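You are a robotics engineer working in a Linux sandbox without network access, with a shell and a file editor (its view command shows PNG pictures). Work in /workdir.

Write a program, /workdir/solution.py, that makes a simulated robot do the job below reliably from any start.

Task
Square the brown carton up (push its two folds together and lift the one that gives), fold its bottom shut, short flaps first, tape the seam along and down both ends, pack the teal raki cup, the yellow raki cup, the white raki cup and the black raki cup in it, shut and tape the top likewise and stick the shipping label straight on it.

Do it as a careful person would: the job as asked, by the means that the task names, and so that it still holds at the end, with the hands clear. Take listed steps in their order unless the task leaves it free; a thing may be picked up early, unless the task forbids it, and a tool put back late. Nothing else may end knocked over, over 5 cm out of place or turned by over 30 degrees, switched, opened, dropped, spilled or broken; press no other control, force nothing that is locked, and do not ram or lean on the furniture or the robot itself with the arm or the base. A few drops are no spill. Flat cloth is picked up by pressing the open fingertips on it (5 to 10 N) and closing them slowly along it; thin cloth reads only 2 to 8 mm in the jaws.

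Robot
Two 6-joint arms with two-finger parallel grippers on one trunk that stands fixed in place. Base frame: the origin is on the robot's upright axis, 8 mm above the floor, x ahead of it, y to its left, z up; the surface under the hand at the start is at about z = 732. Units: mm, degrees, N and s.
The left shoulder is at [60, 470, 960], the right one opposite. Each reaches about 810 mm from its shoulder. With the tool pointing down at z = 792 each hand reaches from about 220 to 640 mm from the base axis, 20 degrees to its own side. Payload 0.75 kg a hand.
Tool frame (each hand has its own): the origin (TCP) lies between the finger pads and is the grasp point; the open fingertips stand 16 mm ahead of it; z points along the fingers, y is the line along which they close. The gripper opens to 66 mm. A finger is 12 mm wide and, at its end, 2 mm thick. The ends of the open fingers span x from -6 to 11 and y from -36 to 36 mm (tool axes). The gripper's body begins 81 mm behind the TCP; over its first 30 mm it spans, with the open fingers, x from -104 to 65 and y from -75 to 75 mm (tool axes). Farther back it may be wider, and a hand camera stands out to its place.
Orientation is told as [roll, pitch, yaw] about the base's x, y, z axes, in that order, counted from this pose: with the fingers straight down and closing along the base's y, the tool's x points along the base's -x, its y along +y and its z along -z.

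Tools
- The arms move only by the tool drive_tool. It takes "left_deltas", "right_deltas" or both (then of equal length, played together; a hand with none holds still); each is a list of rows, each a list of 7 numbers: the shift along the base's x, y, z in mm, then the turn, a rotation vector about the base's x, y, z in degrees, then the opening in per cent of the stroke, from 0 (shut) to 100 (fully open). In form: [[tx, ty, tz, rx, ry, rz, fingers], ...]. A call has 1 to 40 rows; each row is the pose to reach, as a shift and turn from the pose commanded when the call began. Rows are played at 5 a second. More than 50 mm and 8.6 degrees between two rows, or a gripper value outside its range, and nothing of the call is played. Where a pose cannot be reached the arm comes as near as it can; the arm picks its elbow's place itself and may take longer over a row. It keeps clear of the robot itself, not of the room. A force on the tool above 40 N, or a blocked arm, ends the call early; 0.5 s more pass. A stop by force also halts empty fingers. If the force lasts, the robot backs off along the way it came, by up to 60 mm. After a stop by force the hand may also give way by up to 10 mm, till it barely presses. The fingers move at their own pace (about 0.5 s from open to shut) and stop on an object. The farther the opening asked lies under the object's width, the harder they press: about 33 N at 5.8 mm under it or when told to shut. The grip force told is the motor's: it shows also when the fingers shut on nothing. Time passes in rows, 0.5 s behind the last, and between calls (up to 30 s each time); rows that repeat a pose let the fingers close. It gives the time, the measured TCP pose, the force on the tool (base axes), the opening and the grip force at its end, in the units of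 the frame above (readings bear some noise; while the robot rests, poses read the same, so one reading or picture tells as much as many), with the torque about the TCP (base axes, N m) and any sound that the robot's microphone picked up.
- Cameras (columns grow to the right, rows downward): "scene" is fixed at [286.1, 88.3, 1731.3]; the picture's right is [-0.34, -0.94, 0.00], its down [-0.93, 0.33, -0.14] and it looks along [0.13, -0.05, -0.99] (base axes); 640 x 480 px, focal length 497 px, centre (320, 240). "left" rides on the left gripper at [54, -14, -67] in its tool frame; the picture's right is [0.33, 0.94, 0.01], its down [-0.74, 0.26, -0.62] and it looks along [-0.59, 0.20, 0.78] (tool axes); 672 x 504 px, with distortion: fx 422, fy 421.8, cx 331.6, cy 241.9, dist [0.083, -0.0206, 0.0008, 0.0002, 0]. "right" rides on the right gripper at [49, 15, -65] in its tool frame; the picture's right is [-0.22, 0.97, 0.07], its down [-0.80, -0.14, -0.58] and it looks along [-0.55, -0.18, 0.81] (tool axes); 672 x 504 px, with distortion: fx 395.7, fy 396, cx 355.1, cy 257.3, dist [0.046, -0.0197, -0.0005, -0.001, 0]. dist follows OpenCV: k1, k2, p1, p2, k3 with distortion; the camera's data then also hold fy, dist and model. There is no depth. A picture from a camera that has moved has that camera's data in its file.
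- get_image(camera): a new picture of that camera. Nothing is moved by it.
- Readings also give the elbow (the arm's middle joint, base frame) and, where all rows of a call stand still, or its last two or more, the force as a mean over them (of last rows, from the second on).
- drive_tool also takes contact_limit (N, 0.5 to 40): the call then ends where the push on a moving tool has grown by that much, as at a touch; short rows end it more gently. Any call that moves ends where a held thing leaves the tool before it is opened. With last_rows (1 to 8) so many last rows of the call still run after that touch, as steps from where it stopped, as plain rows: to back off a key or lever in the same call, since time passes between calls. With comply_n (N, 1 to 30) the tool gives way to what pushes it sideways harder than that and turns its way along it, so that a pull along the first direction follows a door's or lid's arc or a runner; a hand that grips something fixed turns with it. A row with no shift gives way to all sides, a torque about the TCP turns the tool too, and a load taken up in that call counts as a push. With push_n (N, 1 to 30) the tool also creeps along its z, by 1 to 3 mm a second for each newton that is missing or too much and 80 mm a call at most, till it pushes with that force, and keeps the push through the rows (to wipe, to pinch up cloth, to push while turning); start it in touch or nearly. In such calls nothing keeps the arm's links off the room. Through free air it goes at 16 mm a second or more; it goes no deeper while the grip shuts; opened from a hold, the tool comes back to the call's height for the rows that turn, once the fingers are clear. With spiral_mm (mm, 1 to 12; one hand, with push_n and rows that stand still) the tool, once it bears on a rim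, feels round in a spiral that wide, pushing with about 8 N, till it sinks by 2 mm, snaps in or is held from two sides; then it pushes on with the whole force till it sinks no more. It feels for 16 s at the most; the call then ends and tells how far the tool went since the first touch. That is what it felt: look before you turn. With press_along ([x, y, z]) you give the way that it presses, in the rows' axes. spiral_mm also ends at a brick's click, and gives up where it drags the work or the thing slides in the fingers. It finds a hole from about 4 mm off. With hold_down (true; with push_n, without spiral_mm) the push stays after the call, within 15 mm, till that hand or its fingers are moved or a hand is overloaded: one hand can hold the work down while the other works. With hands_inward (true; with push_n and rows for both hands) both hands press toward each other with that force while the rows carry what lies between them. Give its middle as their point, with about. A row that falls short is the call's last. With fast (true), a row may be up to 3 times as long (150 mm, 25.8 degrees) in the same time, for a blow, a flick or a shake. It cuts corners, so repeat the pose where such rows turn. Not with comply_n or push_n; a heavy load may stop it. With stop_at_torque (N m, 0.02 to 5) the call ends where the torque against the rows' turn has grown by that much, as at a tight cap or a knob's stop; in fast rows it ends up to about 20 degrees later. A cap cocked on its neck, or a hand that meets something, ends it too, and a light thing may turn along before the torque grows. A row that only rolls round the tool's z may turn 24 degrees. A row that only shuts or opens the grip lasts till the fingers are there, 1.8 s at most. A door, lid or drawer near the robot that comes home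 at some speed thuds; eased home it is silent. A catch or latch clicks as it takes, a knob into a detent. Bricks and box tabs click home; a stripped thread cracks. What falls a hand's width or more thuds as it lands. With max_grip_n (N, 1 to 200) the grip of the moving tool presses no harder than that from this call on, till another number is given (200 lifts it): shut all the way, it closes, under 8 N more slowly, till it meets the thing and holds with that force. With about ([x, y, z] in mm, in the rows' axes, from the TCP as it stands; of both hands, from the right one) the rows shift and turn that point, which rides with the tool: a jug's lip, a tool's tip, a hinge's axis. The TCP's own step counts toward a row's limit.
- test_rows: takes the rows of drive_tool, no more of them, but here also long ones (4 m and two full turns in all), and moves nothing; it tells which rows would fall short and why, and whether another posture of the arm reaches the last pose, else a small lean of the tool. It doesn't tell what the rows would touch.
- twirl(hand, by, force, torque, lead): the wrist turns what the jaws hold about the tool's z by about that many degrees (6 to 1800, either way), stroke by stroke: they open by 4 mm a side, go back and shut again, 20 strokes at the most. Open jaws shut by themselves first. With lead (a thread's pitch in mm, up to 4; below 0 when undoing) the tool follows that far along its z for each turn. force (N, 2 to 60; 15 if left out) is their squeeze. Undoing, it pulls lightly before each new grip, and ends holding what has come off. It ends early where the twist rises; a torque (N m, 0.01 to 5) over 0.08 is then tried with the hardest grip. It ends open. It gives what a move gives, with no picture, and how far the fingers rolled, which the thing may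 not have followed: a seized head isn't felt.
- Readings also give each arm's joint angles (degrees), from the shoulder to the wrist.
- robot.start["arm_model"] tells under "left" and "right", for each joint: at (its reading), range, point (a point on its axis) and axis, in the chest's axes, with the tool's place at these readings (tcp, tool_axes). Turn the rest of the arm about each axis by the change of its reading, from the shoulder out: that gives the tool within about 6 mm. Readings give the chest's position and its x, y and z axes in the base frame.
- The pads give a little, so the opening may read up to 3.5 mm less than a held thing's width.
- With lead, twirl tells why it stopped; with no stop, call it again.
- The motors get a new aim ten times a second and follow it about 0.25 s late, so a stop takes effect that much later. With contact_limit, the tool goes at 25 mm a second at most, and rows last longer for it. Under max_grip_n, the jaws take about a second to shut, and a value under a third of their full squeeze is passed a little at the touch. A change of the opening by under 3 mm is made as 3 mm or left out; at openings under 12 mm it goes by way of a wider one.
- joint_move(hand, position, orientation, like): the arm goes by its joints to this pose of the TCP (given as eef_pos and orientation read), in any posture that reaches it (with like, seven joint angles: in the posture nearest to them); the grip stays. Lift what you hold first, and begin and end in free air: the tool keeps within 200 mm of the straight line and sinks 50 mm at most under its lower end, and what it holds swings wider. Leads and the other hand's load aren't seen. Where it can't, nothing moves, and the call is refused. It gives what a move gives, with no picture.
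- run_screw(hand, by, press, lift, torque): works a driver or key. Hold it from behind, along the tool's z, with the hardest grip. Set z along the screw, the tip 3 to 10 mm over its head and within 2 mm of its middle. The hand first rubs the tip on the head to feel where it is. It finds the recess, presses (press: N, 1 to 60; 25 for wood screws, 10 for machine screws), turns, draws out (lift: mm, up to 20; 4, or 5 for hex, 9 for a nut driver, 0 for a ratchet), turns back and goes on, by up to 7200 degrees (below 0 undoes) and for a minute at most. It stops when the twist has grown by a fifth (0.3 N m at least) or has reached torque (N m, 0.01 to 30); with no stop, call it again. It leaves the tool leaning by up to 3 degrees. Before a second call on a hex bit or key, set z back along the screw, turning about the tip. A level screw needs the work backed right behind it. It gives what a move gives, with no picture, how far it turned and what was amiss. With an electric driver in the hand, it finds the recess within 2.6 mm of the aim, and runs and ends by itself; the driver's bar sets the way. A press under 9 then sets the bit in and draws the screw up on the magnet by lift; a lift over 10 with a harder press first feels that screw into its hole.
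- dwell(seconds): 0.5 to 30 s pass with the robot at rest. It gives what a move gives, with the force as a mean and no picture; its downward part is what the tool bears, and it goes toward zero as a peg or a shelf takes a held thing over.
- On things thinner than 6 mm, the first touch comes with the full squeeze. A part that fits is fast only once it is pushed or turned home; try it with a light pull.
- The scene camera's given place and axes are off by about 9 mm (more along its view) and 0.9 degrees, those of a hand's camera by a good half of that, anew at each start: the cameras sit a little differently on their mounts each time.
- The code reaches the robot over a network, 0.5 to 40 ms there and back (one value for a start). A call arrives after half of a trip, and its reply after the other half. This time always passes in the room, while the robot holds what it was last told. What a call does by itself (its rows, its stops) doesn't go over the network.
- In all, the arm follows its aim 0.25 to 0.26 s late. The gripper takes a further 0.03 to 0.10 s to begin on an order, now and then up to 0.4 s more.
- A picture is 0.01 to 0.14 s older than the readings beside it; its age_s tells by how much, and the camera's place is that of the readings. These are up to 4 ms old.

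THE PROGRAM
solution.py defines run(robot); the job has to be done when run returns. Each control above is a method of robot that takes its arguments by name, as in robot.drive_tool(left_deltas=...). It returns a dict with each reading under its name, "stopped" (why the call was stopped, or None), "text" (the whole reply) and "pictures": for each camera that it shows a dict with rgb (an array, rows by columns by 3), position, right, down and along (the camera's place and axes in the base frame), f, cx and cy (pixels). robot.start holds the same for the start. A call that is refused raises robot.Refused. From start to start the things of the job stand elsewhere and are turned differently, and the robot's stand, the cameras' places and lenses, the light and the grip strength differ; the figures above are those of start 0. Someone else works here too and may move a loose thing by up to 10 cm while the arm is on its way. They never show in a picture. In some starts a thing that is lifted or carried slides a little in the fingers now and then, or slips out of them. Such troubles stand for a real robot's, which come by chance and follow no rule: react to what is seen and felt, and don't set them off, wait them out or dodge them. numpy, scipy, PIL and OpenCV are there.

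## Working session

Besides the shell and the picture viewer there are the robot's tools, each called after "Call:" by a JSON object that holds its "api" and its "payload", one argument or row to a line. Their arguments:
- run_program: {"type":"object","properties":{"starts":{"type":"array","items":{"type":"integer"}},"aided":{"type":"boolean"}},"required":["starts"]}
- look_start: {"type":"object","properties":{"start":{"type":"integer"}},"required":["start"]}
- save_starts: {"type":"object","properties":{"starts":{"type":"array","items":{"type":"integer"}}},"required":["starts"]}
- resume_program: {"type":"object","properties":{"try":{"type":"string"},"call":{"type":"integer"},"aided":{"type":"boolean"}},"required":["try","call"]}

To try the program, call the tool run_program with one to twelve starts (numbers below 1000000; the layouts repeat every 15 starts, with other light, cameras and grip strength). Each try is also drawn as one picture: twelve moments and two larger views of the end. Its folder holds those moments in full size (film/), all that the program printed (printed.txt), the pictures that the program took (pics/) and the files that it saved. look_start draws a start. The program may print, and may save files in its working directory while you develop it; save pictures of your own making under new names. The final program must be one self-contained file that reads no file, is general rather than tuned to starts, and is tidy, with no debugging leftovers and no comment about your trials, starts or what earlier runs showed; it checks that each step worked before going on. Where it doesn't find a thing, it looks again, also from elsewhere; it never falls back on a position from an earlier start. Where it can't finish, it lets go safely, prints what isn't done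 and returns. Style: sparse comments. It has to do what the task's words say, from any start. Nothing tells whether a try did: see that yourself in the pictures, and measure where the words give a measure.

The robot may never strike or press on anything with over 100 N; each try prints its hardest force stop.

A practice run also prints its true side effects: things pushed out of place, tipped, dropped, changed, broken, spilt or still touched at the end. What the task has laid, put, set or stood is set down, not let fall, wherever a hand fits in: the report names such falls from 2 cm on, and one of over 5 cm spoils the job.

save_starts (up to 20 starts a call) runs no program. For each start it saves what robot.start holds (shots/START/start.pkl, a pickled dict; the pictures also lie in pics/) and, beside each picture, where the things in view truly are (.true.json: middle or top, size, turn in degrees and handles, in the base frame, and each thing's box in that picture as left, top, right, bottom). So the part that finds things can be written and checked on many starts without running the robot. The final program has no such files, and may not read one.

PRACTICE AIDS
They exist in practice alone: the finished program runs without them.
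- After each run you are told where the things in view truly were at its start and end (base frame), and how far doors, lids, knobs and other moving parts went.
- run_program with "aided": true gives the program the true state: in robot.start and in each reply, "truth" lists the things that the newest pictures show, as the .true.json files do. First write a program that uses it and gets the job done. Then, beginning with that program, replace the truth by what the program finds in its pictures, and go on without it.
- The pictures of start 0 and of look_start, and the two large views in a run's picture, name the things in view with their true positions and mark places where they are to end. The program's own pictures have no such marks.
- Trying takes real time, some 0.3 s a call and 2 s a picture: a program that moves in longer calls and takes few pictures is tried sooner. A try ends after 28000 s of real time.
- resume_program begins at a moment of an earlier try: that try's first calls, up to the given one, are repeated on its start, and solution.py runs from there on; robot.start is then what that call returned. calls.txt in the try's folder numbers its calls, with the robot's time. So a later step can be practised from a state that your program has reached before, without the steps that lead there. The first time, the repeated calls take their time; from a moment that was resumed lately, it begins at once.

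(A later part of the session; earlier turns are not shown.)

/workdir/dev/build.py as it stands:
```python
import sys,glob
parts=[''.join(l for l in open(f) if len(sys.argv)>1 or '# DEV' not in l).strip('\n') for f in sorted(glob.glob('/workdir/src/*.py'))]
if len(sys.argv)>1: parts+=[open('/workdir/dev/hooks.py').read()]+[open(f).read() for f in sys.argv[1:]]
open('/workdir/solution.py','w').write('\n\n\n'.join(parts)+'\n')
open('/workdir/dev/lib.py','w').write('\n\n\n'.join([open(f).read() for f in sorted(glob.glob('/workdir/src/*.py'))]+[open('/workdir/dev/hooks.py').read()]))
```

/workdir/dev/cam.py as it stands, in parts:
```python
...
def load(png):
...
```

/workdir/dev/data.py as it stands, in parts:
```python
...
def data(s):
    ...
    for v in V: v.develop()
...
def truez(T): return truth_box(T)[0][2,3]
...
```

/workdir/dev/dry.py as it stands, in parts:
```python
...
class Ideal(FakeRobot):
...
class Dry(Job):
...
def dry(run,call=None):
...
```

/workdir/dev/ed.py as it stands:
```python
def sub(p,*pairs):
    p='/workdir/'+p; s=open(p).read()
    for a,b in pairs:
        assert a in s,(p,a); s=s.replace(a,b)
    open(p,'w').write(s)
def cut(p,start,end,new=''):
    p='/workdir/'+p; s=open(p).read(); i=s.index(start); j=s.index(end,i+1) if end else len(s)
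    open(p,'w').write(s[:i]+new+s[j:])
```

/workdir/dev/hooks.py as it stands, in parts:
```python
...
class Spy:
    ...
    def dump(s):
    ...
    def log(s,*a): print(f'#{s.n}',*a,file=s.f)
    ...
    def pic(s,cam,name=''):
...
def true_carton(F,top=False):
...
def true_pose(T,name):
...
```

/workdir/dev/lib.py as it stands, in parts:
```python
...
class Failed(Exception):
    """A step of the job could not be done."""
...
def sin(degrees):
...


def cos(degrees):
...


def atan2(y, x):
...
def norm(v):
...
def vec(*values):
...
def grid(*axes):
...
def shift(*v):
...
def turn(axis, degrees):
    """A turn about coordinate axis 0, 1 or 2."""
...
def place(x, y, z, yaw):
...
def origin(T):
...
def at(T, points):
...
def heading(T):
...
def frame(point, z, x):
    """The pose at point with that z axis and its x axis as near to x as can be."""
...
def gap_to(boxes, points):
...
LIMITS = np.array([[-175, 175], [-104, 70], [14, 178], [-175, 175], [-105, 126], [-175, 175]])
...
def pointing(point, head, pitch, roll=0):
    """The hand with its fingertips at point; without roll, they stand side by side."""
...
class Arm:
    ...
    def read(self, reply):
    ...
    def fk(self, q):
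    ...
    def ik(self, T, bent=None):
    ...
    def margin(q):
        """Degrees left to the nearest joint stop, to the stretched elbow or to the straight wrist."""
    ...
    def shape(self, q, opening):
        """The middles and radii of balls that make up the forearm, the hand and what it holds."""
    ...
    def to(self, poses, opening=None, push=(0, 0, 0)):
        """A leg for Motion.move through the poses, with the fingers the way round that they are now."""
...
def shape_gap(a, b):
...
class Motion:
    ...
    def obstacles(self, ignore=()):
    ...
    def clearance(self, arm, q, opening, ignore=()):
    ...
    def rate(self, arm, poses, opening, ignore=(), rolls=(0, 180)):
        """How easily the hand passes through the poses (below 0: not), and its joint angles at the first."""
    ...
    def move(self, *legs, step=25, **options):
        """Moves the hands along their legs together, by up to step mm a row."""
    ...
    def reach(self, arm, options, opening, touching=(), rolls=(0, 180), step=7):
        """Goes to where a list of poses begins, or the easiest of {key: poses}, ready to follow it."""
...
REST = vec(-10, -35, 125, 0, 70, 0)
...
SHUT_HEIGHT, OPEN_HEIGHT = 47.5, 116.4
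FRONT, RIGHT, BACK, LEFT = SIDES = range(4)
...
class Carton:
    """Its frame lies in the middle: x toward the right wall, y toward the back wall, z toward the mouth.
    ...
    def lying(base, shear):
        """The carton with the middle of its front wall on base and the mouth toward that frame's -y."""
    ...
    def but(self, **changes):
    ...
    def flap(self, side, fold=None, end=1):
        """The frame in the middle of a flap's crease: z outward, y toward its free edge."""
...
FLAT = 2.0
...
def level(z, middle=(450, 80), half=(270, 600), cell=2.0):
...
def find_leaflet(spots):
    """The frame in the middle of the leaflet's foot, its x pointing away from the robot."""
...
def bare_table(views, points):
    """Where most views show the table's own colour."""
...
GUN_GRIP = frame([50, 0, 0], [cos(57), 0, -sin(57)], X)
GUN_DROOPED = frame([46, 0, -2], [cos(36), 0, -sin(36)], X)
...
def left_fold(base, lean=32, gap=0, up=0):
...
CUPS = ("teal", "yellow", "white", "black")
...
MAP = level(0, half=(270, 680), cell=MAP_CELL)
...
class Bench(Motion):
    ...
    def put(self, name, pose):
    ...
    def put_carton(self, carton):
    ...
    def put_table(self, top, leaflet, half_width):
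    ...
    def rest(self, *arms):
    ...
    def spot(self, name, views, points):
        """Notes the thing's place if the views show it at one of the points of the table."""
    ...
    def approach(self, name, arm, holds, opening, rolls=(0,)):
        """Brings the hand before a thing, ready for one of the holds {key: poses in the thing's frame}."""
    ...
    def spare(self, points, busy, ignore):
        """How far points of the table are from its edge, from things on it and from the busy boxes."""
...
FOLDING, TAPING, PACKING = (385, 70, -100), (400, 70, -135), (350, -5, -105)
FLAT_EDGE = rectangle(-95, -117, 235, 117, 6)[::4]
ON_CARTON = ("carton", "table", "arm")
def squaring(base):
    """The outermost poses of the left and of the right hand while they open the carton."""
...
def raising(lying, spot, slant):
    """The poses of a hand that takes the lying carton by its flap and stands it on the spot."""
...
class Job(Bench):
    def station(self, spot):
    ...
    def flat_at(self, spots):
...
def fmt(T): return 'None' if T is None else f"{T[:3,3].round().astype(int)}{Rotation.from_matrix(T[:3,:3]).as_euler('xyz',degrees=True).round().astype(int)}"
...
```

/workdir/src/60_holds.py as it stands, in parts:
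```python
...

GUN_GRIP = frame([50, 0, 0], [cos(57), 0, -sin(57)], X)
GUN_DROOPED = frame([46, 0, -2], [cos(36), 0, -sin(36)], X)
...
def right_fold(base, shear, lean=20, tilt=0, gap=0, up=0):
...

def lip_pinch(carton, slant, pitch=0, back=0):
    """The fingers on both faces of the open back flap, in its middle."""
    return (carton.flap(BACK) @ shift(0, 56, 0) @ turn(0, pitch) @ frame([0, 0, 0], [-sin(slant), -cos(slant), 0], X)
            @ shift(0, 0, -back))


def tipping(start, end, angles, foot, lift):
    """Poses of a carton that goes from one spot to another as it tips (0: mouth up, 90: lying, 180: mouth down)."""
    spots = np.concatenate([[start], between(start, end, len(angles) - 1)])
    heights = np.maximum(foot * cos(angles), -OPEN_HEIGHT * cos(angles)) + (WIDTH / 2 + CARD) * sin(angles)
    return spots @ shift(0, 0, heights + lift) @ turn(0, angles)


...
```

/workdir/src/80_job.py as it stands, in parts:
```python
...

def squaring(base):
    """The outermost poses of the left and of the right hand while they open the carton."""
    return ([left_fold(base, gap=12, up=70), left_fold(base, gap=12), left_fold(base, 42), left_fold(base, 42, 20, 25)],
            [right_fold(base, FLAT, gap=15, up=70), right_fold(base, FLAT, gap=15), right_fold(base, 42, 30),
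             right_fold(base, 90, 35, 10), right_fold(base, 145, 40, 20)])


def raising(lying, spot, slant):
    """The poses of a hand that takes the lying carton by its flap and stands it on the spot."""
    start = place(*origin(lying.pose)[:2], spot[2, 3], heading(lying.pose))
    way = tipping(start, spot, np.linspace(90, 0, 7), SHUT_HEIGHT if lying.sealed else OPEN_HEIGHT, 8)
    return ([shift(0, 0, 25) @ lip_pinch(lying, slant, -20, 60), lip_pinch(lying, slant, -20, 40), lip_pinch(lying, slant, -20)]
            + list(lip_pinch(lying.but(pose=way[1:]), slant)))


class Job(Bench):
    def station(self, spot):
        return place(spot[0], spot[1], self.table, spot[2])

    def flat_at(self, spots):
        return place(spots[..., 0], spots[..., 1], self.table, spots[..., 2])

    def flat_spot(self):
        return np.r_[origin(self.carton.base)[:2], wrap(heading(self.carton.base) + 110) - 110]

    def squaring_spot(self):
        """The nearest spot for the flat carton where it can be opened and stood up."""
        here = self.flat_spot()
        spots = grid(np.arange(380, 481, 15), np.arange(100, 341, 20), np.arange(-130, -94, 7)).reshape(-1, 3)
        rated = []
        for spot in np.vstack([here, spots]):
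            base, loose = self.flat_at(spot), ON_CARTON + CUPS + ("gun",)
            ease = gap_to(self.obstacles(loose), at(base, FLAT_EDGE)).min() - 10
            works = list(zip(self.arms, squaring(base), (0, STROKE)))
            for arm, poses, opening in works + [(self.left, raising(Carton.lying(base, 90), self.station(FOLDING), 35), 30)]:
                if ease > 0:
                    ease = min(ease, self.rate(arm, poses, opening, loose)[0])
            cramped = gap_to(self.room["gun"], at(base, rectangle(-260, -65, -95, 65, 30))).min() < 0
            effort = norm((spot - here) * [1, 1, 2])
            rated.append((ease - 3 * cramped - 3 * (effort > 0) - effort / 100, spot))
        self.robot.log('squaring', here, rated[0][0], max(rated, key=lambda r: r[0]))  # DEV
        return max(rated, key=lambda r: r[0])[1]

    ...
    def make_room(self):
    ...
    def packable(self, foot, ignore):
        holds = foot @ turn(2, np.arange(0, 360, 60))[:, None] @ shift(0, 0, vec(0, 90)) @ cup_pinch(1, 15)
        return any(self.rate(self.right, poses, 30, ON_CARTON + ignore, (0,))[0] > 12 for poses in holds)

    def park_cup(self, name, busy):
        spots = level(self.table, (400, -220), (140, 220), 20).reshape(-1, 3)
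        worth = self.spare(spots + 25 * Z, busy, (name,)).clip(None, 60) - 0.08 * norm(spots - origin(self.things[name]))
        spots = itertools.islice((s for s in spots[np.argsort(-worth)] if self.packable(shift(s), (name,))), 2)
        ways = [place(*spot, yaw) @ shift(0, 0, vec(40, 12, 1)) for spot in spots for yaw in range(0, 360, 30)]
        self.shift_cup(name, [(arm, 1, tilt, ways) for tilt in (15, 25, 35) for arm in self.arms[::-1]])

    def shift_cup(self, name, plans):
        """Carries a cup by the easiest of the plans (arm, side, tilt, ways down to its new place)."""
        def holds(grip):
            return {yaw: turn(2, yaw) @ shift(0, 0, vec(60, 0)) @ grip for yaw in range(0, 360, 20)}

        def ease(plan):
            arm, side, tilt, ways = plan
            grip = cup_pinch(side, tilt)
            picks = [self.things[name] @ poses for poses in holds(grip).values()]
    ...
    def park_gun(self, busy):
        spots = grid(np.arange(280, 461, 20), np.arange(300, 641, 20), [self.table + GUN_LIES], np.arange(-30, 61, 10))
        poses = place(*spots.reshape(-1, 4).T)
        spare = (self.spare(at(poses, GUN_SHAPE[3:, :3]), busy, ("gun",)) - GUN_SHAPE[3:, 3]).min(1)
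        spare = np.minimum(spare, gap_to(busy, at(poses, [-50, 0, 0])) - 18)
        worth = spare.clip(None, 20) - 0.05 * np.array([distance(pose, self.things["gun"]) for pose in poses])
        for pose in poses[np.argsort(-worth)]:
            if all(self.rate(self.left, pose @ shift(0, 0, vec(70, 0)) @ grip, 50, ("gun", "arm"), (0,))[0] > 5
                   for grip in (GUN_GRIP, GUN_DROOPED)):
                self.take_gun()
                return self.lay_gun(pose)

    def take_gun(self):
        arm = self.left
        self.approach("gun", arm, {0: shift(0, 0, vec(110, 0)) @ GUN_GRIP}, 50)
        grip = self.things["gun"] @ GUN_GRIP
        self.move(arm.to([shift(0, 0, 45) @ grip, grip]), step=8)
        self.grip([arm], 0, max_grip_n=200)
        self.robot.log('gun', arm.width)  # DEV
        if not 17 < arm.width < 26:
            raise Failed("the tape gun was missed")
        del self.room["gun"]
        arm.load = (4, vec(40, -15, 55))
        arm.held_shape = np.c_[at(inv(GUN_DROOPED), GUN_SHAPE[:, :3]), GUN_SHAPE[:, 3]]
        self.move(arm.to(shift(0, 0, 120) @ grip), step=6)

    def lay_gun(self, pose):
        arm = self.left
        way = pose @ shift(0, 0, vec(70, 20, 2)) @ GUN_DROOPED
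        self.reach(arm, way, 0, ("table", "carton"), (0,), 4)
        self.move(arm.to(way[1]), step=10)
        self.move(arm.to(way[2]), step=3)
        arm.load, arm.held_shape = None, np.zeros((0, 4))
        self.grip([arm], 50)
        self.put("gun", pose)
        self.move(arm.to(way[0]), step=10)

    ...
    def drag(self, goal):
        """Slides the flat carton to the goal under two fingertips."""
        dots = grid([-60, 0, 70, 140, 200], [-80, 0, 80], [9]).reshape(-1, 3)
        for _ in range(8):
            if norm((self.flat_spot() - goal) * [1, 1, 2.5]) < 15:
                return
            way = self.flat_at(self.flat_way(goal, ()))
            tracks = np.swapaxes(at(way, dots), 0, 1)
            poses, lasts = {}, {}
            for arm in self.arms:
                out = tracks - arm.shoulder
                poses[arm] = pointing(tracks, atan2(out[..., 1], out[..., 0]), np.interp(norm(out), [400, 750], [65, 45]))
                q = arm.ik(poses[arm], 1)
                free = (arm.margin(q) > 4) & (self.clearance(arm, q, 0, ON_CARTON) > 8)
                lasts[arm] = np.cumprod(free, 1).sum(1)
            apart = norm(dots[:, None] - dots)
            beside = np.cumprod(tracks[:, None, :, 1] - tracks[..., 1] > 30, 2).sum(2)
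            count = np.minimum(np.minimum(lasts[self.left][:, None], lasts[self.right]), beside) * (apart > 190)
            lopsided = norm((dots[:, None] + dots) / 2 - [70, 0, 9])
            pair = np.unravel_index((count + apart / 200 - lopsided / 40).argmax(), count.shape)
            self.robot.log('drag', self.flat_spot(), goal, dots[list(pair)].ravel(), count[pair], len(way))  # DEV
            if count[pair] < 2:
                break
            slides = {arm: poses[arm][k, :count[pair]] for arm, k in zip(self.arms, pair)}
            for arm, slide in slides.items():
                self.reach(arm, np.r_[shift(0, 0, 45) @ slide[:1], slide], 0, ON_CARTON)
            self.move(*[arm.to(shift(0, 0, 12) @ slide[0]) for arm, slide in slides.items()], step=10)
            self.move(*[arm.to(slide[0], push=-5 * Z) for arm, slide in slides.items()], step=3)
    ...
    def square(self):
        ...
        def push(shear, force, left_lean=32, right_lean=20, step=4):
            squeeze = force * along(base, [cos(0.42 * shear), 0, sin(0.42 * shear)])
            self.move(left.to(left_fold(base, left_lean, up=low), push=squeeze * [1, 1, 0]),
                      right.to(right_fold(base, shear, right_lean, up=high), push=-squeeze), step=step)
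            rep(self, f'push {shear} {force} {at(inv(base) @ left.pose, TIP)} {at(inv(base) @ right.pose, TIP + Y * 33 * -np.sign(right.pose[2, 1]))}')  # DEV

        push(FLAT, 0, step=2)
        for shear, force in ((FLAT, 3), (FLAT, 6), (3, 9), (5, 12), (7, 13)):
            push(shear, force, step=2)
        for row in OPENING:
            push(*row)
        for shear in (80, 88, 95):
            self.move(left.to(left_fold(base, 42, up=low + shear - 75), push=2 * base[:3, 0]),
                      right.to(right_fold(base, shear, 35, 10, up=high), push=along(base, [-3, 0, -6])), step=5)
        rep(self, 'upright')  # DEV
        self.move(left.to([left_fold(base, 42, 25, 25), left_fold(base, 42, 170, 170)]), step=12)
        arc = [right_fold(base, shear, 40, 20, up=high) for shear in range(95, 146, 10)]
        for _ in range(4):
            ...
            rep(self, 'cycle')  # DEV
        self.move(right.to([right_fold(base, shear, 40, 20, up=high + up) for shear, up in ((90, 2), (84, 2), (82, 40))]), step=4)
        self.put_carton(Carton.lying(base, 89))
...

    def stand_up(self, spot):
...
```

```bash
cd /workdir && cat >> dev/dry.py <<'E'
def why(m,a,p,o=24,ig=(),rolls=(0,180)):
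    p=np.array(p); e,q0=m.rate(a,p,o,ig,rolls)
    if e>12: return '%3d     '%e
    if a.fk(q0)[:3,0]@p[0][:3,0]<0: p=p@turn(2,180)
    q=a.ik(p,np.sign(q0[4])); sh=a.shape(q,o); g={n:(gap_to(b,sh[0])-sh[1]).min(-1) for n,b in m.room.items() if n not in ig}; n=min(g,key=lambda n:g[n].min())
    mg=np.minimum(q-LIMITS[:,0],LIMITS[:,1]-q)
    return '%3d%-5s'%(max(e,-99),n[:3]+str(g[n].argmin()) if g[n].min()<e+3 else 'j%d@%d'%(mg.min(0).argmin(),mg.min(1).argmin()) if mg.min()<e+3 else 'sg%d'%np.abs(q[:,4]).argmin())
E
cat > /tmp/a.py <<'E'
exec(open('/workdir/dev/dry.py').read())
for s in(0,2,5):
    m=dry(f'065_start{s}'); m.rest(); L,R=m.arms; loose=ON_CARTON+CUPS+('gun',)
    for x,y in ((395,140),(425,140),(455,140),(395,240),(425,240),(455,240)):
        out=[]
        for hd in(-95,-110,-125):
            b=m.flat_at(vec(x,y,hd)); l,r=squaring(b)
            out.append('%3d '%gap_to(m.obstacles(loose),at(b,FLAT_EDGE)).min()+why(m,L,l,0,loose)+why(m,R,r,66,loose)+''.join(why(m,L,raising(Carton.lying(b,90),m.station(FOLDING),k),30,loose) for k in(15,40)))
        print(s,x,y,'|'.join(out))
    dots=grid([-60,0,70,140,200],[-80,0,80],[9]).reshape(-1,3); tr=at(m.carton.base,dots)
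    for a in m.arms:
        o=tr-a.shoulder; p=pointing(tr,atan2(o[:,1],o[:,0]),np.interp(norm(o),[400,750],[65,45])); print(''.join(why(m,a,[k],0,loose,(0,)) for k in p))
E
python3 /tmp/a.py
```

```text
0 395 140  24  15     -13sg1  -73tru2 -19tru1 |  4  15       4j1@4  -2tru2  -2tru1 | 38  15      -5tru1 -99sg4    9tru0 
0 425 140  27  15      -2lab1 -73tru2 -16tru1 | 10  15      -5j1@4  -3tru0 -12tru1 | 15  13      -5j1@4 -99sg4   15     
0 455 140  29  15      -5lab1 -70tru0 -12tru0 | 17  15      -5lab1  -1tru0  -4tru0 |  3   7j1@2  -5j1@4 -99sg4   15     
0 395 240  72  15      -5j1@4 -73tru2 -26tru1 | 44  15      -5j1@4 -33tru2 -11tru1 | 44  15      -5tru1 -99sg4    9tru0 
0 425 240  98  15      -5j1@4  -1tru2 -14tru1 | 56  15      -5j1@4 -99sg4   -7tru1 | 44  15      -6j1@4 -42tru0  15     
0 455 240  80  15      -5j1@4  -3tru0  -5tru0 | 68  15      -5j1@4 -99sg4   -4tru0 | 50  10j1@2  -6j1@4 -19tru0  15     
  0sg0   -3sg0   -2sg0    0sg0   -3sg0   -3sg0    0sg0   -3sg0   -2sg0    0sg0   -3sg0   -2sg0   -1sg0   -4sg0   -1sg0  
-13j1@0 -13j1@0 -13j1@0 -13j1@0 -13j1@0 -13j1@0 -14j1@0 -14j1@0 -14j1@0  -2j1@0  -3j1@0 -11j1@0   6tru0   6sg0    8j1@0 
2 395 140  -6  15       0sg1  -74tru2 -21tru1 | -6  15       6j1@4  -1tru2   0tru1 | 19  15      -4tru1 -99sg4    9tru0 
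2 425 140  -6  15     -13lab1 -74tru2 -19tru1 | -6  15      -4j1@4  -1tru0 -14tru1 | -3  14      -4j1@4 -99sg4   15     
2 455 140 -15  15      -4lab1 -71tru0 -14tru0 |-14  15      -4j1@4 -71tru0  -4tru0 |-27   8lea2  -5j1@4 -99sg4   15     
2 395 240  36  15      -5j1@4 -74tru2 -24tru1 | 43  15      -5j1@4 -32tru2 -13tru1 | 38  15      -5tru1 -88sg4    9tru0 
2 425 240  12  15      -5j1@4   0tru2 -12tru1 | 28  15      -5j1@4 -99sg4   -9tru1 | 14  15      -5j1@4 -23tru0  15     
2 455 240 -10  15      -5j1@4  -1tru0  -3tru0 |  4  15      -5j1@4 -99sg4   -6tru0 | -8  11j1@2  -5j1@4 -11tru0  15     
 -6tru0  -6tru0  -6tru0  -1tru0   2sg0    4sg0   -1sg0    0sg0    0sg0   -4sg0   -3sg0   -2sg0   -2sg0   -3sg0   -4sg0  
 -6tru0 -14tru0 -13tru0  -2tru0 -14j1@0 -13j1@0   7sg0  -14j1@0 -13j1@0   9j1@0 -13j1@0 -13j1@0   4j1@0 -13j1@0 -13j1@0 
5 395 140  54  15       8j1@4 -73sg5  -22tru1 | 36  15       4j1@4 -73sg4  -22tru1 | 36  15      -5tru1 -99sg4    9tru0 
5 425 140  29  15       1j1@4 -73sg5  -19tru1 | 17  15      -5j1@4 -73sg4  -16tru1 | 14  14      -5j1@4 -99sg4   15     
5 455 140   5  15      -5j1@4 -73sg5  -15tru1 | -6  15      -5j1@4 -72sg4   -4tru0 |-10  -5lea2  -5j1@4 -99sg4   15     
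5 395 240  47  15      -5j1@4 -73sg5  -22tru1 | 35  15      -5j1@4 -28tru1 -15tru1 | 31  15      -5tru1 -99sg4    9tru0 
5 425 240  23  15      -5j1@4 -73sg5  -10tru1 | 11  15      -5j1@4 -25tru1 -11tru1 |  7  12      -5j1@4 -51tru0  15     
5 455 240   0  15      -5j1@4 -73sg5   -1tru1 |-12  15      -5j1@4 -99sg4   -4tru0 |-16 -11lea2  -5j1@4 -18tru0  15     
  0tru0  -1tru0  -1tru0   0sg0   -1j3@0  -1tru0   0sg0   -1j3@0  -2sg0    2sg0   -2sg0   -3sg0    4sg0    0sg0   -1j3@0 
 -4tru0  -3tru0   0tru0  -3sg0   -1sg0   -2tru0   0sg0    2sg0    6sg0    3sg0    7sg0    6j1@0   8sg0    5j1@0 -14j1@0 
```

```bash
cd /workdir && python3 - <<'E'
import sys; sys.path.insert(0,'/workdir/dev')
from ed import *
cut('src/60_holds.py','def lip_pinch','def tipping','''def lip_pinch(carton, slant, fold=0, pitch=0, back=0):
    """The fingers on both faces of the open back flap, in its middle."""
    hand = frame([0, 0, 0], [-sin(slant), -cos(slant), 0], X) @ shift(0, 0, -back)
    return carton.flap(BACK, fold) @ shift(0, 56, 0) @ turn(0, pitch) @ hand


def dab(arm, points):
    """The fingertips on the points, as steeply as the arm can reach them."""
    out = (points - arm.shoulder)[..., :2]
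    return pointing(points, atan2(out[..., 1], out[..., 0]), np.interp(norm(out), [590, 650, 700, 750], [78, 63, 51, 37]))


''')
cut('src/80_job.py','def raising','class Job','''def raising(lying, spot, slant):
    """The poses of a hand that comes to the lying carton's flap (three), bends it up and stands the carton on the spot."""
    start, angles = place(*origin(lying.pose)[:2], spot[2, 3], heading(lying.pose)), np.linspace(90, 0, 7)
    way = tipping(start, spot, angles, SHUT_HEIGHT if lying.sealed else OPEN_HEIGHT, 8 * (angles < 70))
    return np.r_[shift(0, 0, vec(25, -10, 0)) @ lip_pinch(lying, slant, 0, 35, vec(60, 45, 0)),
                 lip_pinch(lying.but(pose=way), slant, np.minimum(55 - angles, 0))]


''')
sub('src/80_job.py',('right_fold(base, 145, 40, 20)])','right_fold(base, 145, 58, 10)])'),
 ('arc = [right_fold(base, shear, 40, 20, up=high)','arc = [right_fold(base, shear, 0.4 * shear, 10, up=high)'),('right_fold(base, shear, 40, 20, up=high + up)','right_fold(base, shear, 38, 10, up=high + up)'))
cut('src/80_job.py','            tracks = np.swap','            lopsided','''            poses = {arm: dab(arm, np.swapaxes(at(way, dots), 0, 1)) for arm in self.arms}
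            free, shapes = (apart > 150)[..., None], []
            for arm, axis in zip(self.arms, (1, 0)):
                q = np.expand_dims(arm.ik(poses[arm], 1), axis)
                free = free & (arm.margin(q) > 4) & (self.clearance(arm, q, 0, ON_CARTON) > 8)
                shapes.append(arm.shape(q, 0))
            count = np.cumprod(free & (shape_gap(*shapes) > 20), 2).sum(2)
''')
sub('src/80_job.py',('''            lopsided = norm((dots[:, None] + dots) / 2 - [70, 0, 9])
''',''),('''        for _ in range(8):
            if norm((self.flat''','''        apart, lopsided = norm(dots[:, None] - dots), norm((dots[:, None] + dots) / 2 - dots.mean(0))
        for _ in range(8):
            if norm((self.flat'''),
('''        return any(self.rate(self.right, poses, 30, ON_CARTON + ignore, (0,))[0] > 12 for poses in holds)''','''        return any(self.rate(arm, poses, 30, ON_CARTON + ignore, (0,))[0] > 12 for poses in holds for arm in self.arms)'''))
cut('src/80_job.py','    def park_cup','    def shift_cup','''    def park_cup(self, name, busy):
        foot = origin(self.things[name])
        arm = min(self.arms, key=lambda arm: norm(foot - arm.shoulder) + 150 * (arm is self.left))
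        spots = level(self.table, (430, 80), (170, 540), 20).reshape(-1, 3)
        spots = spots[norm((spots - arm.shoulder)[:, :2]) < 600]
        worth = self.spare(spots + 25 * Z, busy, (name,)).clip(None, 60) - 0.08 * norm(spots - foot)
        spots = itertools.islice((s for s in spots[np.argsort(-worth)] if self.packable(shift(s), (name,))), 2)
        ways = [place(*spot, yaw) @ shift(0, 0, vec(40, 12, 1)) for spot in spots for yaw in range(0, 360, 30)]
        self.shift_cup(name, [(arm, 1, tilt, ways) for tilt in (15, 25, 35)])

''')
E
python3 dev/build.py; sed -i 's/^    dots=.*//; s/^    for a in m.arms:$//; s/^        o=tr.*//' /tmp/a.py; python3 /tmp/a.py
```

```text
0 395 140  24  15      -1lab1   9tru2   1sg6  |  4  15       0sg4   14      12     | 38  15     -10tru1 -99sg5   15     
0 425 140  27  15     -30lab1  15       3sg6  | 10  15       3sg4   13      14     | 15  13       9j1@4 -99sg5   15     
0 455 140  29  15     -29lab1  15       4sg6  | 17  15      -3lab1  10sg4   15     |  3   7j1@2   7j1@4 -99sg5   15     
0 395 240  72  15      -8j1@4   9tru2   4tru1 | 44  15      -8j1@4  -2j3@3  15     | 44  15      -8tru1 -46sg5   15     
0 425 240  98  15      -8j1@4  15      10j2@0 | 56  15      -8j1@4 -99sg5   15     | 44  15      -8j1@4  -9sg5   15     
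0 455 240  80  15      -8j1@4  15      15     | 68  15      -8j1@4 -99sg5   15     | 50  10j1@2  -8j1@4   3sg5   15     
2 395 140  -6  15       0sg4   10tru2   3sg6  | -6  15       0sg4   14      14     | 19  15      -4tru1 -99sg5   15     
2 425 140  -6  15     -13lab1  15       5sg6  | -6  15       4sg4   11sg4   15     | -3  14      10j1@4 -99sg5   15     
2 455 140 -15  15     -36lab1  15       6sg6  |-14  15       9j1@4   8sg4   15     |-27   8lea2   8j1@4 -99sg5   15     
2 395 240  36  15      -8j1@4  10tru2   5tru1 | 43  15      -8j1@4  -1j3@3  15     | 38  15      -8tru1 -39sg5   15     
2 425 240  12  15      -8j1@4  15      11j2@1 | 28  15      -8j1@4 -99sg5   15     | 14  15      -8j1@4  -8sg5   15     
2 455 240 -10  15      -8j1@4  15      13     |  4  15      -8j1@4 -99sg5   15     | -8  11j1@2  -8j1@4   0j3@7  15     
5 395 140  54  15      14      15       1sg6  | 36  15       2sg4   12      15     | 36  15       0tru1 -99sg5   15     
5 425 140  29  15      10j1@4  15       6sg6  | 17  15       6sg4    9sg4   15     | 14  14      11j1@4 -99sg5   15     
5 455 140   5  15       4j1@4  15       8sg6  | -6  15       7j1@4   6sg4   15     |-10  -5lea2   6j1@4 -99sg5   15     
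5 395 240  47  15      -8j1@4  15       7j2@1 | 35  15      -8j1@4  -3j3@3  15     | 31  15      -8tru1 -42sg5   15     
5 425 240  23  15      -8j1@4  15      12     | 11  15      -8j1@4 -99sg0   15     |  7  12      -8j1@4 -12sg5   15     
5 455 240   0  15      -8j1@4  14      15     |-12  15      -8j1@4 -99sg5   15     |-16 -11lea2  -8j1@4   0sg5   15     
```

```bash
cd /workdir && python3 - <<'E'
import sys; sys.path.insert(0,'/workdir/dev')
from ed import *
cut('src/80_job.py','def squaring(','def raising','')
sub('src/80_job.py',('    def squaring_spot(self):','''    def slid(self, base, shear):
        """While it opens, the carton is pushed on to where the right hand can reach over it."""
        excess = np.clip(norm((origin(base) - self.right.shoulder)[:2]) - 680, 0, 150)
        return base @ shift(np.interp(shear, [22, 72], [0, excess]), 0, 0)

    def squaring(self, base):
        """The outermost poses of the left and of the right hand while they open the carton."""
        half, end = self.slid(base, 42), self.slid(base, 90)
        return ([left_fold(base, gap=12, up=70), left_fold(base, gap=12), left_fold(half), left_fold(end, 42),
                 left_fold(end, 42, 20, 25)],
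                [right_fold(base, FLAT, gap=15, up=70), right_fold(base, FLAT, gap=15), right_fold(half, 42, 30),
                 right_fold(end, 90, 35, 10), right_fold(end, 145, 42, 10)])

    def squaring_spot(self):'''),('zip(self.arms, squaring(base)','zip(self.arms, self.squaring(base)'),
('''            for arm, poses, opening in works + [(self.left, raising(Carton.lying(base, 90), self.station(FOLDING), 35), 30)]:''','''            works += [(self.left, raising(Carton.lying(self.slid(base, 90), 90), self.station(FOLDING), 35), 30)]
            for arm, poses, opening in works:'''),
('''            self.move(left.to(left_fold(base, left_lean, up=low), push=squeeze * [1, 1, 0]),
                      right.to(right_fold(base, shear''','''            now = self.slid(base, shear)
            self.move(left.to(left_fold(now, left_lean, up=low), push=squeeze * [1, 1, 0]),
                      right.to(right_fold(now, shear'''),
('''        for shear in (80, 88, 95):''','''        base = self.slid(base, 90)
        for shear in (80, 88, 95):'''),('0.4 * shear, 10','42, 10'),('np.arange(-130, -94, 7)','np.arange(-130, -87, 7)'))
E
python3 dev/build.py; cat > /tmp/b.py <<'E'
exec(open('/workdir/dev/dry.py').read())
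import traceback
for s in sys.argv[1:]:
    m=dry(s); t=time.time()
    try: m.rest(); m.make_room(); m.square(); m.stand_up(FOLDING)
    except Failed as e: print('FAILED',e,[f.name+str(f.lineno) for f in traceback.extract_tb(e.__traceback__)][1:])
    print(s,time.time()-t)
E
python3 /tmp/b.py 065_start{0,2,5}
```

```text
squaring [ 460.2  315.5 -112.6] -8.28343715873035 (np.float64(8.116749626726543), array([ 470.,  240., -116.]))
cup yellow right 15 60 4
cup black right 15 60 4
drag [ 460.2  315.5 -112.6] [ 470.  240. -116.] [-60.  80.   9. 200. -80.   9.] 7 7
felt -3.0000000000001137 -2.9999999999998863
065_start0 14.763675451278687
squaring [321.1 242.7 -16.8] -47.90226356333255 (np.float64(2.3747357781858978), array([ 410.,  220., -123.]))
cup teal right 15 140 4
cup white right 25 40 4
cup yellow right 15 140 4
drag [321.1 242.7 -16.8] [ 410.  220. -123.] [  0.  80.   9. 200. -80.   9.] 13 22
drag [345.5 215.9 -79.4] [ 410.  220. -123.] [-60.   0.   9. 200.   0.   9.] 10 10
FAILED the left hand has no room to work ['square1412', 'reach464', 'choose379']
065_start2 9.55249571800232
squaring [326.1  13.4  20.6] -46.85765212348281 (np.float64(4.121297214843263), array([ 410.,  100., -123.]))
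cup white right 15 0 4
cup teal right 15 120 4
cup yellow right 15 0 4
cup black right 25 40 4
drag [326.1  13.4  20.6] [ 410.  100. -123.] [  0.   0.   9. 200. -80.   9.] 23 31
drag [355.7 107.4 -82.3] [ 410.  100. -123.] [-60.   0.   9. 200.   0.   9.] 10 10
FAILED the left hand has no room to work ['square1412', 'reach464', 'choose379']
065_start5 11.199441909790039
```

```bash
cd /workdir && cat >> dev/dry.py <<'E'
def dry_layout(s):
    f=f'/workdir/dev/ck/d{s}.pkl'
    if not os.path.exists(f):
        arms,V,P,e,T=data(s); pickle.dump((find_leaflet(P),T,bare_table(V,MAP+truez(T)*Z)),open(f,'wb'))
    lf,T,bare=pickle.load(open(f,'rb')); m=Dry(Ideal()); m.table=truez(T); m.put_table(m.table,lf,300); m.put_carton(true_carton(T))
    for a in m.arms: a.goal=a.q=REST; a.anchored=True
    for n in('gun','label')+CUPS: m.put(n,true_pose(T,n))
    m.bare=ndimage.binary_closing(bare|(gap_to(m.obstacles(("table","leaflet","trunk","label")),MAP+(m.table+5)*Z)<25),iterations=4); return m
E
cat > /tmp/b.py <<'E'
exec(open('/workdir/dev/dry.py').read())
import traceback,io,contextlib
from multiprocessing import Pool
def one(s):
  with contextlib.redirect_stdout(io.StringIO()) as f:
    m=dry_layout(s); t=time.time()
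    try: m.make_room(); print('cups',*[origin(m.things[n])[:2].astype(int) for n in CUPS],'gun',fmt(m.things['gun']),*[why(m,a,p,o,ON_CARTON) for a,p,o in zip(m.arms,m.squaring(m.carton.base),(0,66))]); m.square(); m.stand_up(FOLDING)
    except Failed as e: print('FAILED',e,[f.name+str(f.lineno) for f in traceback.extract_tb(e.__traceback__)][1:])
  return f'{s} {time.time()-t:.0f}s '+' | '.join(l for l in f.getvalue().split('\n') if not l.startswith('felt'))
import re
with Pool(2) as p:
    for r in p.map(one,[int(a) for a in sys.argv[1:]] or range(15),1): print(re.sub(r'np.float64|array|\.\d*| +9\.|right |cup ','',re.sub(' +',' ',r)))
E
OMP_NUM_THREADS=1 python3 /tmp/b.py
```

```text
0 15s squaring [ 459 318 -112] -8 ((7), ([ 470, 240, -116])) | yellow 15 60 4 | black 15 60 4 | teal left 15 0 4 | drag [ 459 318 -112] [ 470 240 -116] [-60 80 200 -80] 7 7 | cups [300 420] [ 600 -220] [ 313 -170] [ 380 -300] gun [446 437 761][ 0 0 58] 15 11j1@4 | 
1 7s squaring [ 498 276 -107] -8 ((7), ([ 470, 200, -116])) | black 15 0 4 | yellow 15 20 4 | drag [ 498 276 -107] [ 470 200 -116] [-60 -80 200 80] 7 7 | cups [ 432 -163] [ 380 -240] [ 311 -171] [ 480 -240] gun [340 452 763][ 0 0 18] 15 11j1@4 | 
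2 10s squaring [325 244 -16] -45 ((1), ([ 410, 180, -116])) | teal 15 120 4 | white 25 60 4 | yellow 15 140 4 | drag [325 244 -16] [ 410 180 -116] [ 0 80 140 -80] 13 22 | drag [334 202 -74] [ 410 180 -116] [-60 0 200 0] 10 10 | cups [ 360 -200] [ 320 -280] [ 600 -260] [ 279 -201] gun [364 509 763][ 0 0 -43] -25gun1 11j1@4 | FAILED the left hand has no room to work ['square1412', 'reach464', 'choose379'] | 
3 12s squaring [471 156 -95] -111 ((6), ([ 410, 100, -123])) | teal 15 0 4 | drag [471 156 -95] [ 410 100 -123] [-60 -80 200 80] 9 9 | cups [ 360 -220] [ 452 -264] [ 488 -180] [ 478 -359] gun [386 360 769][0 0 6] 15 13 | 
4 8s squaring [362 152 -86] -10 ((7), ([ 410, 100, -123])) | black 15 0 4 | drag [362 152 -86] [ 410 100 -123] [-60 0 200 0] 9 9 | cups [ 313 -239] [ 393 -349] [ 561 -103] [ 440 -220] gun [318 349 761][ 0 0 14] 15 12 | 
5 10s squaring [325 14 21 ] -46 ((3), ([ 410, 100, -123])) | teal 15 120 4 | yellow 15 80 4 | black 25 40 4 | drag [325 14 21 ] [ 410 100 -123] [ 0 80 200 0] 31 31 | cups [ 360 -300] [ 440 -300] [ 349 -213] [ 440 -380] gun [307 401 767][ 0 0 -32] -27gun3 12 | FAILED the left hand has no room to work ['square1412', 'reach464', 'choose379'] | 
6 8s squaring [389 214 -58] -7 ((8), ([ 410, 100, -123])) | teal 15 0 4 | white 15 0 4 | yellow 35 40 4 | black 25 60 4 | drag [389 214 -58] [ 410 100 -123] [-60 0 200 0] 15 15 | cups [ 440 -220] [ 520 -300] [ 340 -240] [ 440 -300] gun [412 498 776][ 0 0 -6] 15 13 | 
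7 10s squaring [471 71 -89] -16 ((6), ([ 410, 100, -123])) | black 15 120 4 | drag [471 71 -89] [ 410 100 -123] [-60 0 200 0] 10 10 | cups [ 374 -305] [ 446 -394] [ 393 -216] [ 280 -280] gun [414 249 779][ 0 0 14] -43gun3 13 | FAILED the left hand has no room to work ['square1412', 'reach464', 'choose379'] | 
8 7s squaring [ 497 266 -109] -33 ((6), ([ 410, 160, -123])) | white 15 0 4 | yellow 15 80 4 | black 15 0 4 | teal 15 40 4 | drag [ 497 266 -109] [ 410 160 -123] [-60 -80 200 80] 11 11 | cups [ 460 -120] [ 420 -280] [ 400 -200] [ 440 -360] gun [383 500 775][ 0 0 16] 15 10tru1 | 
9 9s squaring [360 184 -85] -6 ((8), ([ 410, 100, -123])) | white 15 0 4 | yellow 25 60 4 | drag [360 184 -85] [ 410 100 -123] [-60 0 200 0] 11 11 | cups [ 441 -218] [ 440 -300] [ 520 -140] [ 349 -220] gun [305 418 763][ 0 0 -5] 15 12 | 
10 10s squaring [445 216 -46] -8 ((7), ([ 410, 100, -123])) | black 15 0 4 | teal 15 0 4 | white 15 20 4 | drag [445 216 -46] [ 410 100 -123] [ 0 80 70 -80] 17 17 | cups [ 560 -160] [ 383 -344] [ 440 -220] [ 340 -240] gun [465 462 763][ 0 0 -11] 15 12 | 
11 16s squaring [458 249 -60] -8 ((8), ([ 410, 100, -123])) | black 15 0 4 | teal 35 40 4 | yellow 15 80 4 | drag [458 249 -60] [ 410 100 -123] [ 0 80 70 -80] 17 17 | cups [ 520 -280] [ 420 -320] [ 291 -247] [ 380 -240] gun [405 458 774][ 0 0 -14] 15 13 | 
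12 10s squaring [ 502 235 -114] 7 ((7), ([ 410, 100, -123])) | yellow 15 60 4 | white 15 60 4 | drag [ 502 235 -114] [ 410 100 -123] [-60 -80 200 80] 13 13 | cups [ 409 -262] [ 480 -180] [ 500 -300] [ 302 -256] gun [365 398 763][ 0 0 20] 15 12 | 
13 10s squaring [475 282 -78] -11 ((8), ([ 410, 100, -123])) | white 15 0 4 | yellow 25 60 4 | black left 15 0 4 | drag [475 282 -78] [ 410 100 -123] [-60 0 200 0] 16 16 | cups [ 433 -301] [ 520 -280] [ 460 -200] [400 580] gun [406 442 773][ 0 0 13] 15 13 | 
14 9s squaring [ 455 132 -108] 2 ((9), ([ 410, 100, -123])) | yellow 15 0 4 | teal 15 0 4 | black 25 40 4 | drag [ 455 132 -108] [ 410 100 -123] [-60 -80 200 80] 6 6 | cups [ 420 -300] [ 460 -220] [ 345 -245] [ 560 -140] gun [372 408 772][ 0 0 -7] 15 13 | 
```

```bash
cd /workdir && python3 - <<'E'
import sys; sys.path.insert(0,'/workdir/dev')
from ed import *
sub('src/80_job.py',('''            if all(self.rate(self.left, pose @ shift(0, 0, vec(70, 0)) @ grip, 50, ("gun", "arm"), (0,))[0] > 5
                   for grip in (GUN_GRIP, GUN_DROOPED)):
                self.take_gun()
                return self.lay_gun(pose)
''','''            if self.rate(self.left, pose @ shift(0, 0, vec(110, 0)) @ GUN_GRIP, 50, ("gun", "arm"), (0,))[0] > 5:
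                self.take_gun()
                return self.lay_gun(pose)
        raise Failed("there is no room for the tape gun")
'''),('way = pose @ shift(0, 0, vec(70, 20, 2)) @ GUN_DROOPED','way = pose @ shift(0, 0, vec(110, 1)) @ GUN_GRIP'),('''        self.move(arm.to(way[1]), step=10)
        self.move(arm.to(way[2]), step=3)
        arm.load''','''        self.move(arm.to(way[1]), step=4)
        arm.load'''),('rated.append((ease - 3 * cramped','rated.append((min(ease, 10) - 3 * cramped'))
E
python3 dev/build.py; OMP_NUM_THREADS=1 python3 /tmp/b.py 2 5 7; cat > /tmp/a.py <<'E'
exec(open('/workdir/dev/dry.py').read())
for s in range(15):
    m=dry_layout(s); print(s,fmt(m.things['gun']),*[why(m,m.left,m.things['gun']@shift(0,0,vec(110,0))@frame([50,0,0],[cos(p),0,-sin(p)],X),50,('gun',),(0,)) for p in(50,57,65,75)],m.left.ik(m.things['gun']@shift(0,0,vec(110,0))@GUN_GRIP,1)[:,3:].round().ravel())
E
python3 /tmp/a.py
```

```text
2 10s squaring [325 244 -16] -45 ((1), ([ 410, 200, -116])) | teal 15 120 4 | white 25 60 4 | yellow 15 140 4 | gun 22 | drag [325 244 -16] [ 410 200 -116] [ 0 80 140 -80] 12 23 | drag [322 245 -69 ] [ 410 200 -116] [-60 0 200 0] 12 12 | cups [ 360 -200] [ 320 -280] [ 600 -260] [ 279 -201] gun [320 600 763][ 0 0 -30] 15 11j1@4 | 
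5 6s squaring [325 14 21 ] -46 ((0), ([ 395, 120, -116])) | teal 15 120 4 | yellow 15 80 4 | black 25 40 4 | FAILED the left hand has no room to work ['make_room1266', 'park_gun1327', 'take_gun1333', 'approach1159', 'reach464', 'choose379'] | 
7 10s squaring [471 71 -89] -16 ((3), ([ 470, 100, -116])) | white 15 0 4 | black 15 120 4 | gun 22 | drag [471 71 -89] [ 470 100 -116] [-60 -80 200 80] 6 6 | cups [ 374 -305] [ 446 -394] [ 440 -240] [ 280 -260] gun [400 340 779][ 0 0 30] 13 13 | 
0 [446 437 761][ 0  0 58]  14       15       14       13      [-45.  47. -78. -61.  36. -57.]
1 [340 452 763][ 0  0 18]  13        9sg0     5sg1     7sg1   [ -52.   19. -106. -138.   22.  -17.]
2 [364 509 763][  0   0 -43]  15       15       14       13      [51. 37. 80. 87. 28. 38.]
3 [386 360 769][0 0 6]  14       10sg1     7sg1    13      [ -45.   22. -112. -111.   17.  -42.]
4 [318 349 761][ 0  0 14]  -6tru1   -2tru1    5tru1   11tab1  [ -55.   30.  -86. -108.   25.  -27.]
5 [307 401 767][  0   0 -32]  -2tru1   -2tru1    2tru1    5sg1   [ 46.  16. 117. 150.  23.  10.]
6 [412 498 776][ 0  0 -6]   3sg0     1sg1     2sg1     8j5@0  [ 25.  17. 145. 137.  10.  32.]
7 [414 249 779][ 0  0 14]  15       15       14       13      [-42.  40. -98. -63.  29. -73.]
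8 [383 500 775][ 0  0 16]   4sg0     2sg1     0sg1     8j5@0  [ -28.   15. -142. -147.   13.  -21.]
9 [305 418 763][ 0  0 -5]  -4tru1   -1tru1  -11tru1    2tru1  [ -30.   10. -142. -168.   25.   -3.]
10 [465 462 763][  0   0 -11]   2sg0     1sg1     5sg1     7j5@0  [ 22.  17. 149. 116.   7.  54.]
11 [405 458 774][  0   0 -14]   4sg0     2sg1     2sg1    10j5@0  [ 29.  16. 140. 137.  11.  30.]
12 [365 398 763][ 0  0 20]  15       15       10sg1    13      [ -53.   26.  -95. -109.   22.  -34.]
13 [406 442 773][ 0  0 13]   9sg0     6sg1     4sg1    13      [ -37.   19. -126. -122.   13.  -39.]
14 [372 408 772][ 0  0 -7]  -3sg0   -11sg0    -2sg1     0j5@0  [ -13.   12. -162. -168.   13.   -8.]
```

```bash
cd /workdir && python3 - <<'E'
import sys; sys.path.insert(0,'/workdir/dev')
from ed import *
sub('src/60_holds.py',('GUN_GRIP = frame([50, 0, 0], [cos(57), 0, -sin(57)], X)','GUN_HOLDS = {pitch: shift(0, 0, vec(110, 0)) @ frame([49, 0, 0], [cos(pitch), 0, -sin(pitch)], X)\n             for pitch in (57, 49, 66, 75, 85)}'))
sub('src/80_job.py',('''            if self.rate(self.left, pose @ shift(0, 0, vec(110, 0)) @ GUN_GRIP, 50, ("gun", "arm"), (0,))[0] > 5:''','''            if self.rate(self.left, pose @ GUN_HOLDS[57], 50, ("gun", "arm"), (0,))[0] > 8:'''),
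('''        self.approach("gun", arm, {0: shift(0, 0, vec(110, 0)) @ GUN_GRIP}, 50)
        grip = self.things["gun"] @ GUN_GRIP
''','''        pitch = self.approach("gun", arm, GUN_HOLDS, 50)
        grip = self.things["gun"] @ GUN_HOLDS[pitch][1]
'''),('''        way = pose @ shift(0, 0, vec(110, 1)) @ GUN_GRIP
        self.reach(arm, way, 0, ("table", "carton"), (0,), 4)
''','''        ways = {pitch: shift(0, 0, vec(2 * (pitch - 49), 1)) @ pose @ hold for pitch, hold in GUN_HOLDS.items()}
        way = ways[self.reach(arm, ways, 0, ("table", "carton", "leaflet"), (0,), 4)]
'''),("self.move(arm.to(shift(0, 0, 120) @ grip), step=6)","self.move(arm.to(shift(0, 0, 2 * pitch + 10) @ grip), step=6)"),("'gun', arm.width","'gun', pitch, arm.width"))
E
python3 dev/build.py; OMP_NUM_THREADS=1 python3 /tmp/b.py 5; cat > exp/all.py <<'E'
def guarded(spy,m,steps):
    import traceback
    try:
        for name,step in steps:
            spy.log('=====',name,'t',spy.last['clock']); step()
    except Failed as e: spy.log('FAILED',e,[f.name+str(f.lineno) for f in traceback.extract_tb(e.__traceback__)][1:]); spy.pic('scene','fail')
    spy.log('END t',spy.last['clock'],'cpu',round(time.process_time())); spy.dump()
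def run(robot):
    spy=Spy(robot); m=Job(spy)
    guarded(spy,m,[('survey',m.survey),('room',m.make_room),('square',m.square),('stand',lambda:m.stand_up(FOLDING))])
E
python3 dev/build.py exp/all.py
```

```text
5 11s squaring [325 14 21 ] -46 ((0), ([ 395, 120, -116])) | teal 15 120 4 | yellow 15 80 4 | black 25 40 4 | gun 85 22 | drag [325 14 21 ] [ 395 120 -116] [ 70 80 200 -80] 21 29 | drag [330 107 -77] [ 395 120 -116] [-60 0 200 0] 9 9 | cups [ 360 -300] [ 440 -300] [ 349 -213] [ 440 -380] gun [340 560 767][ 0 0 -30] 15 12 | 
```

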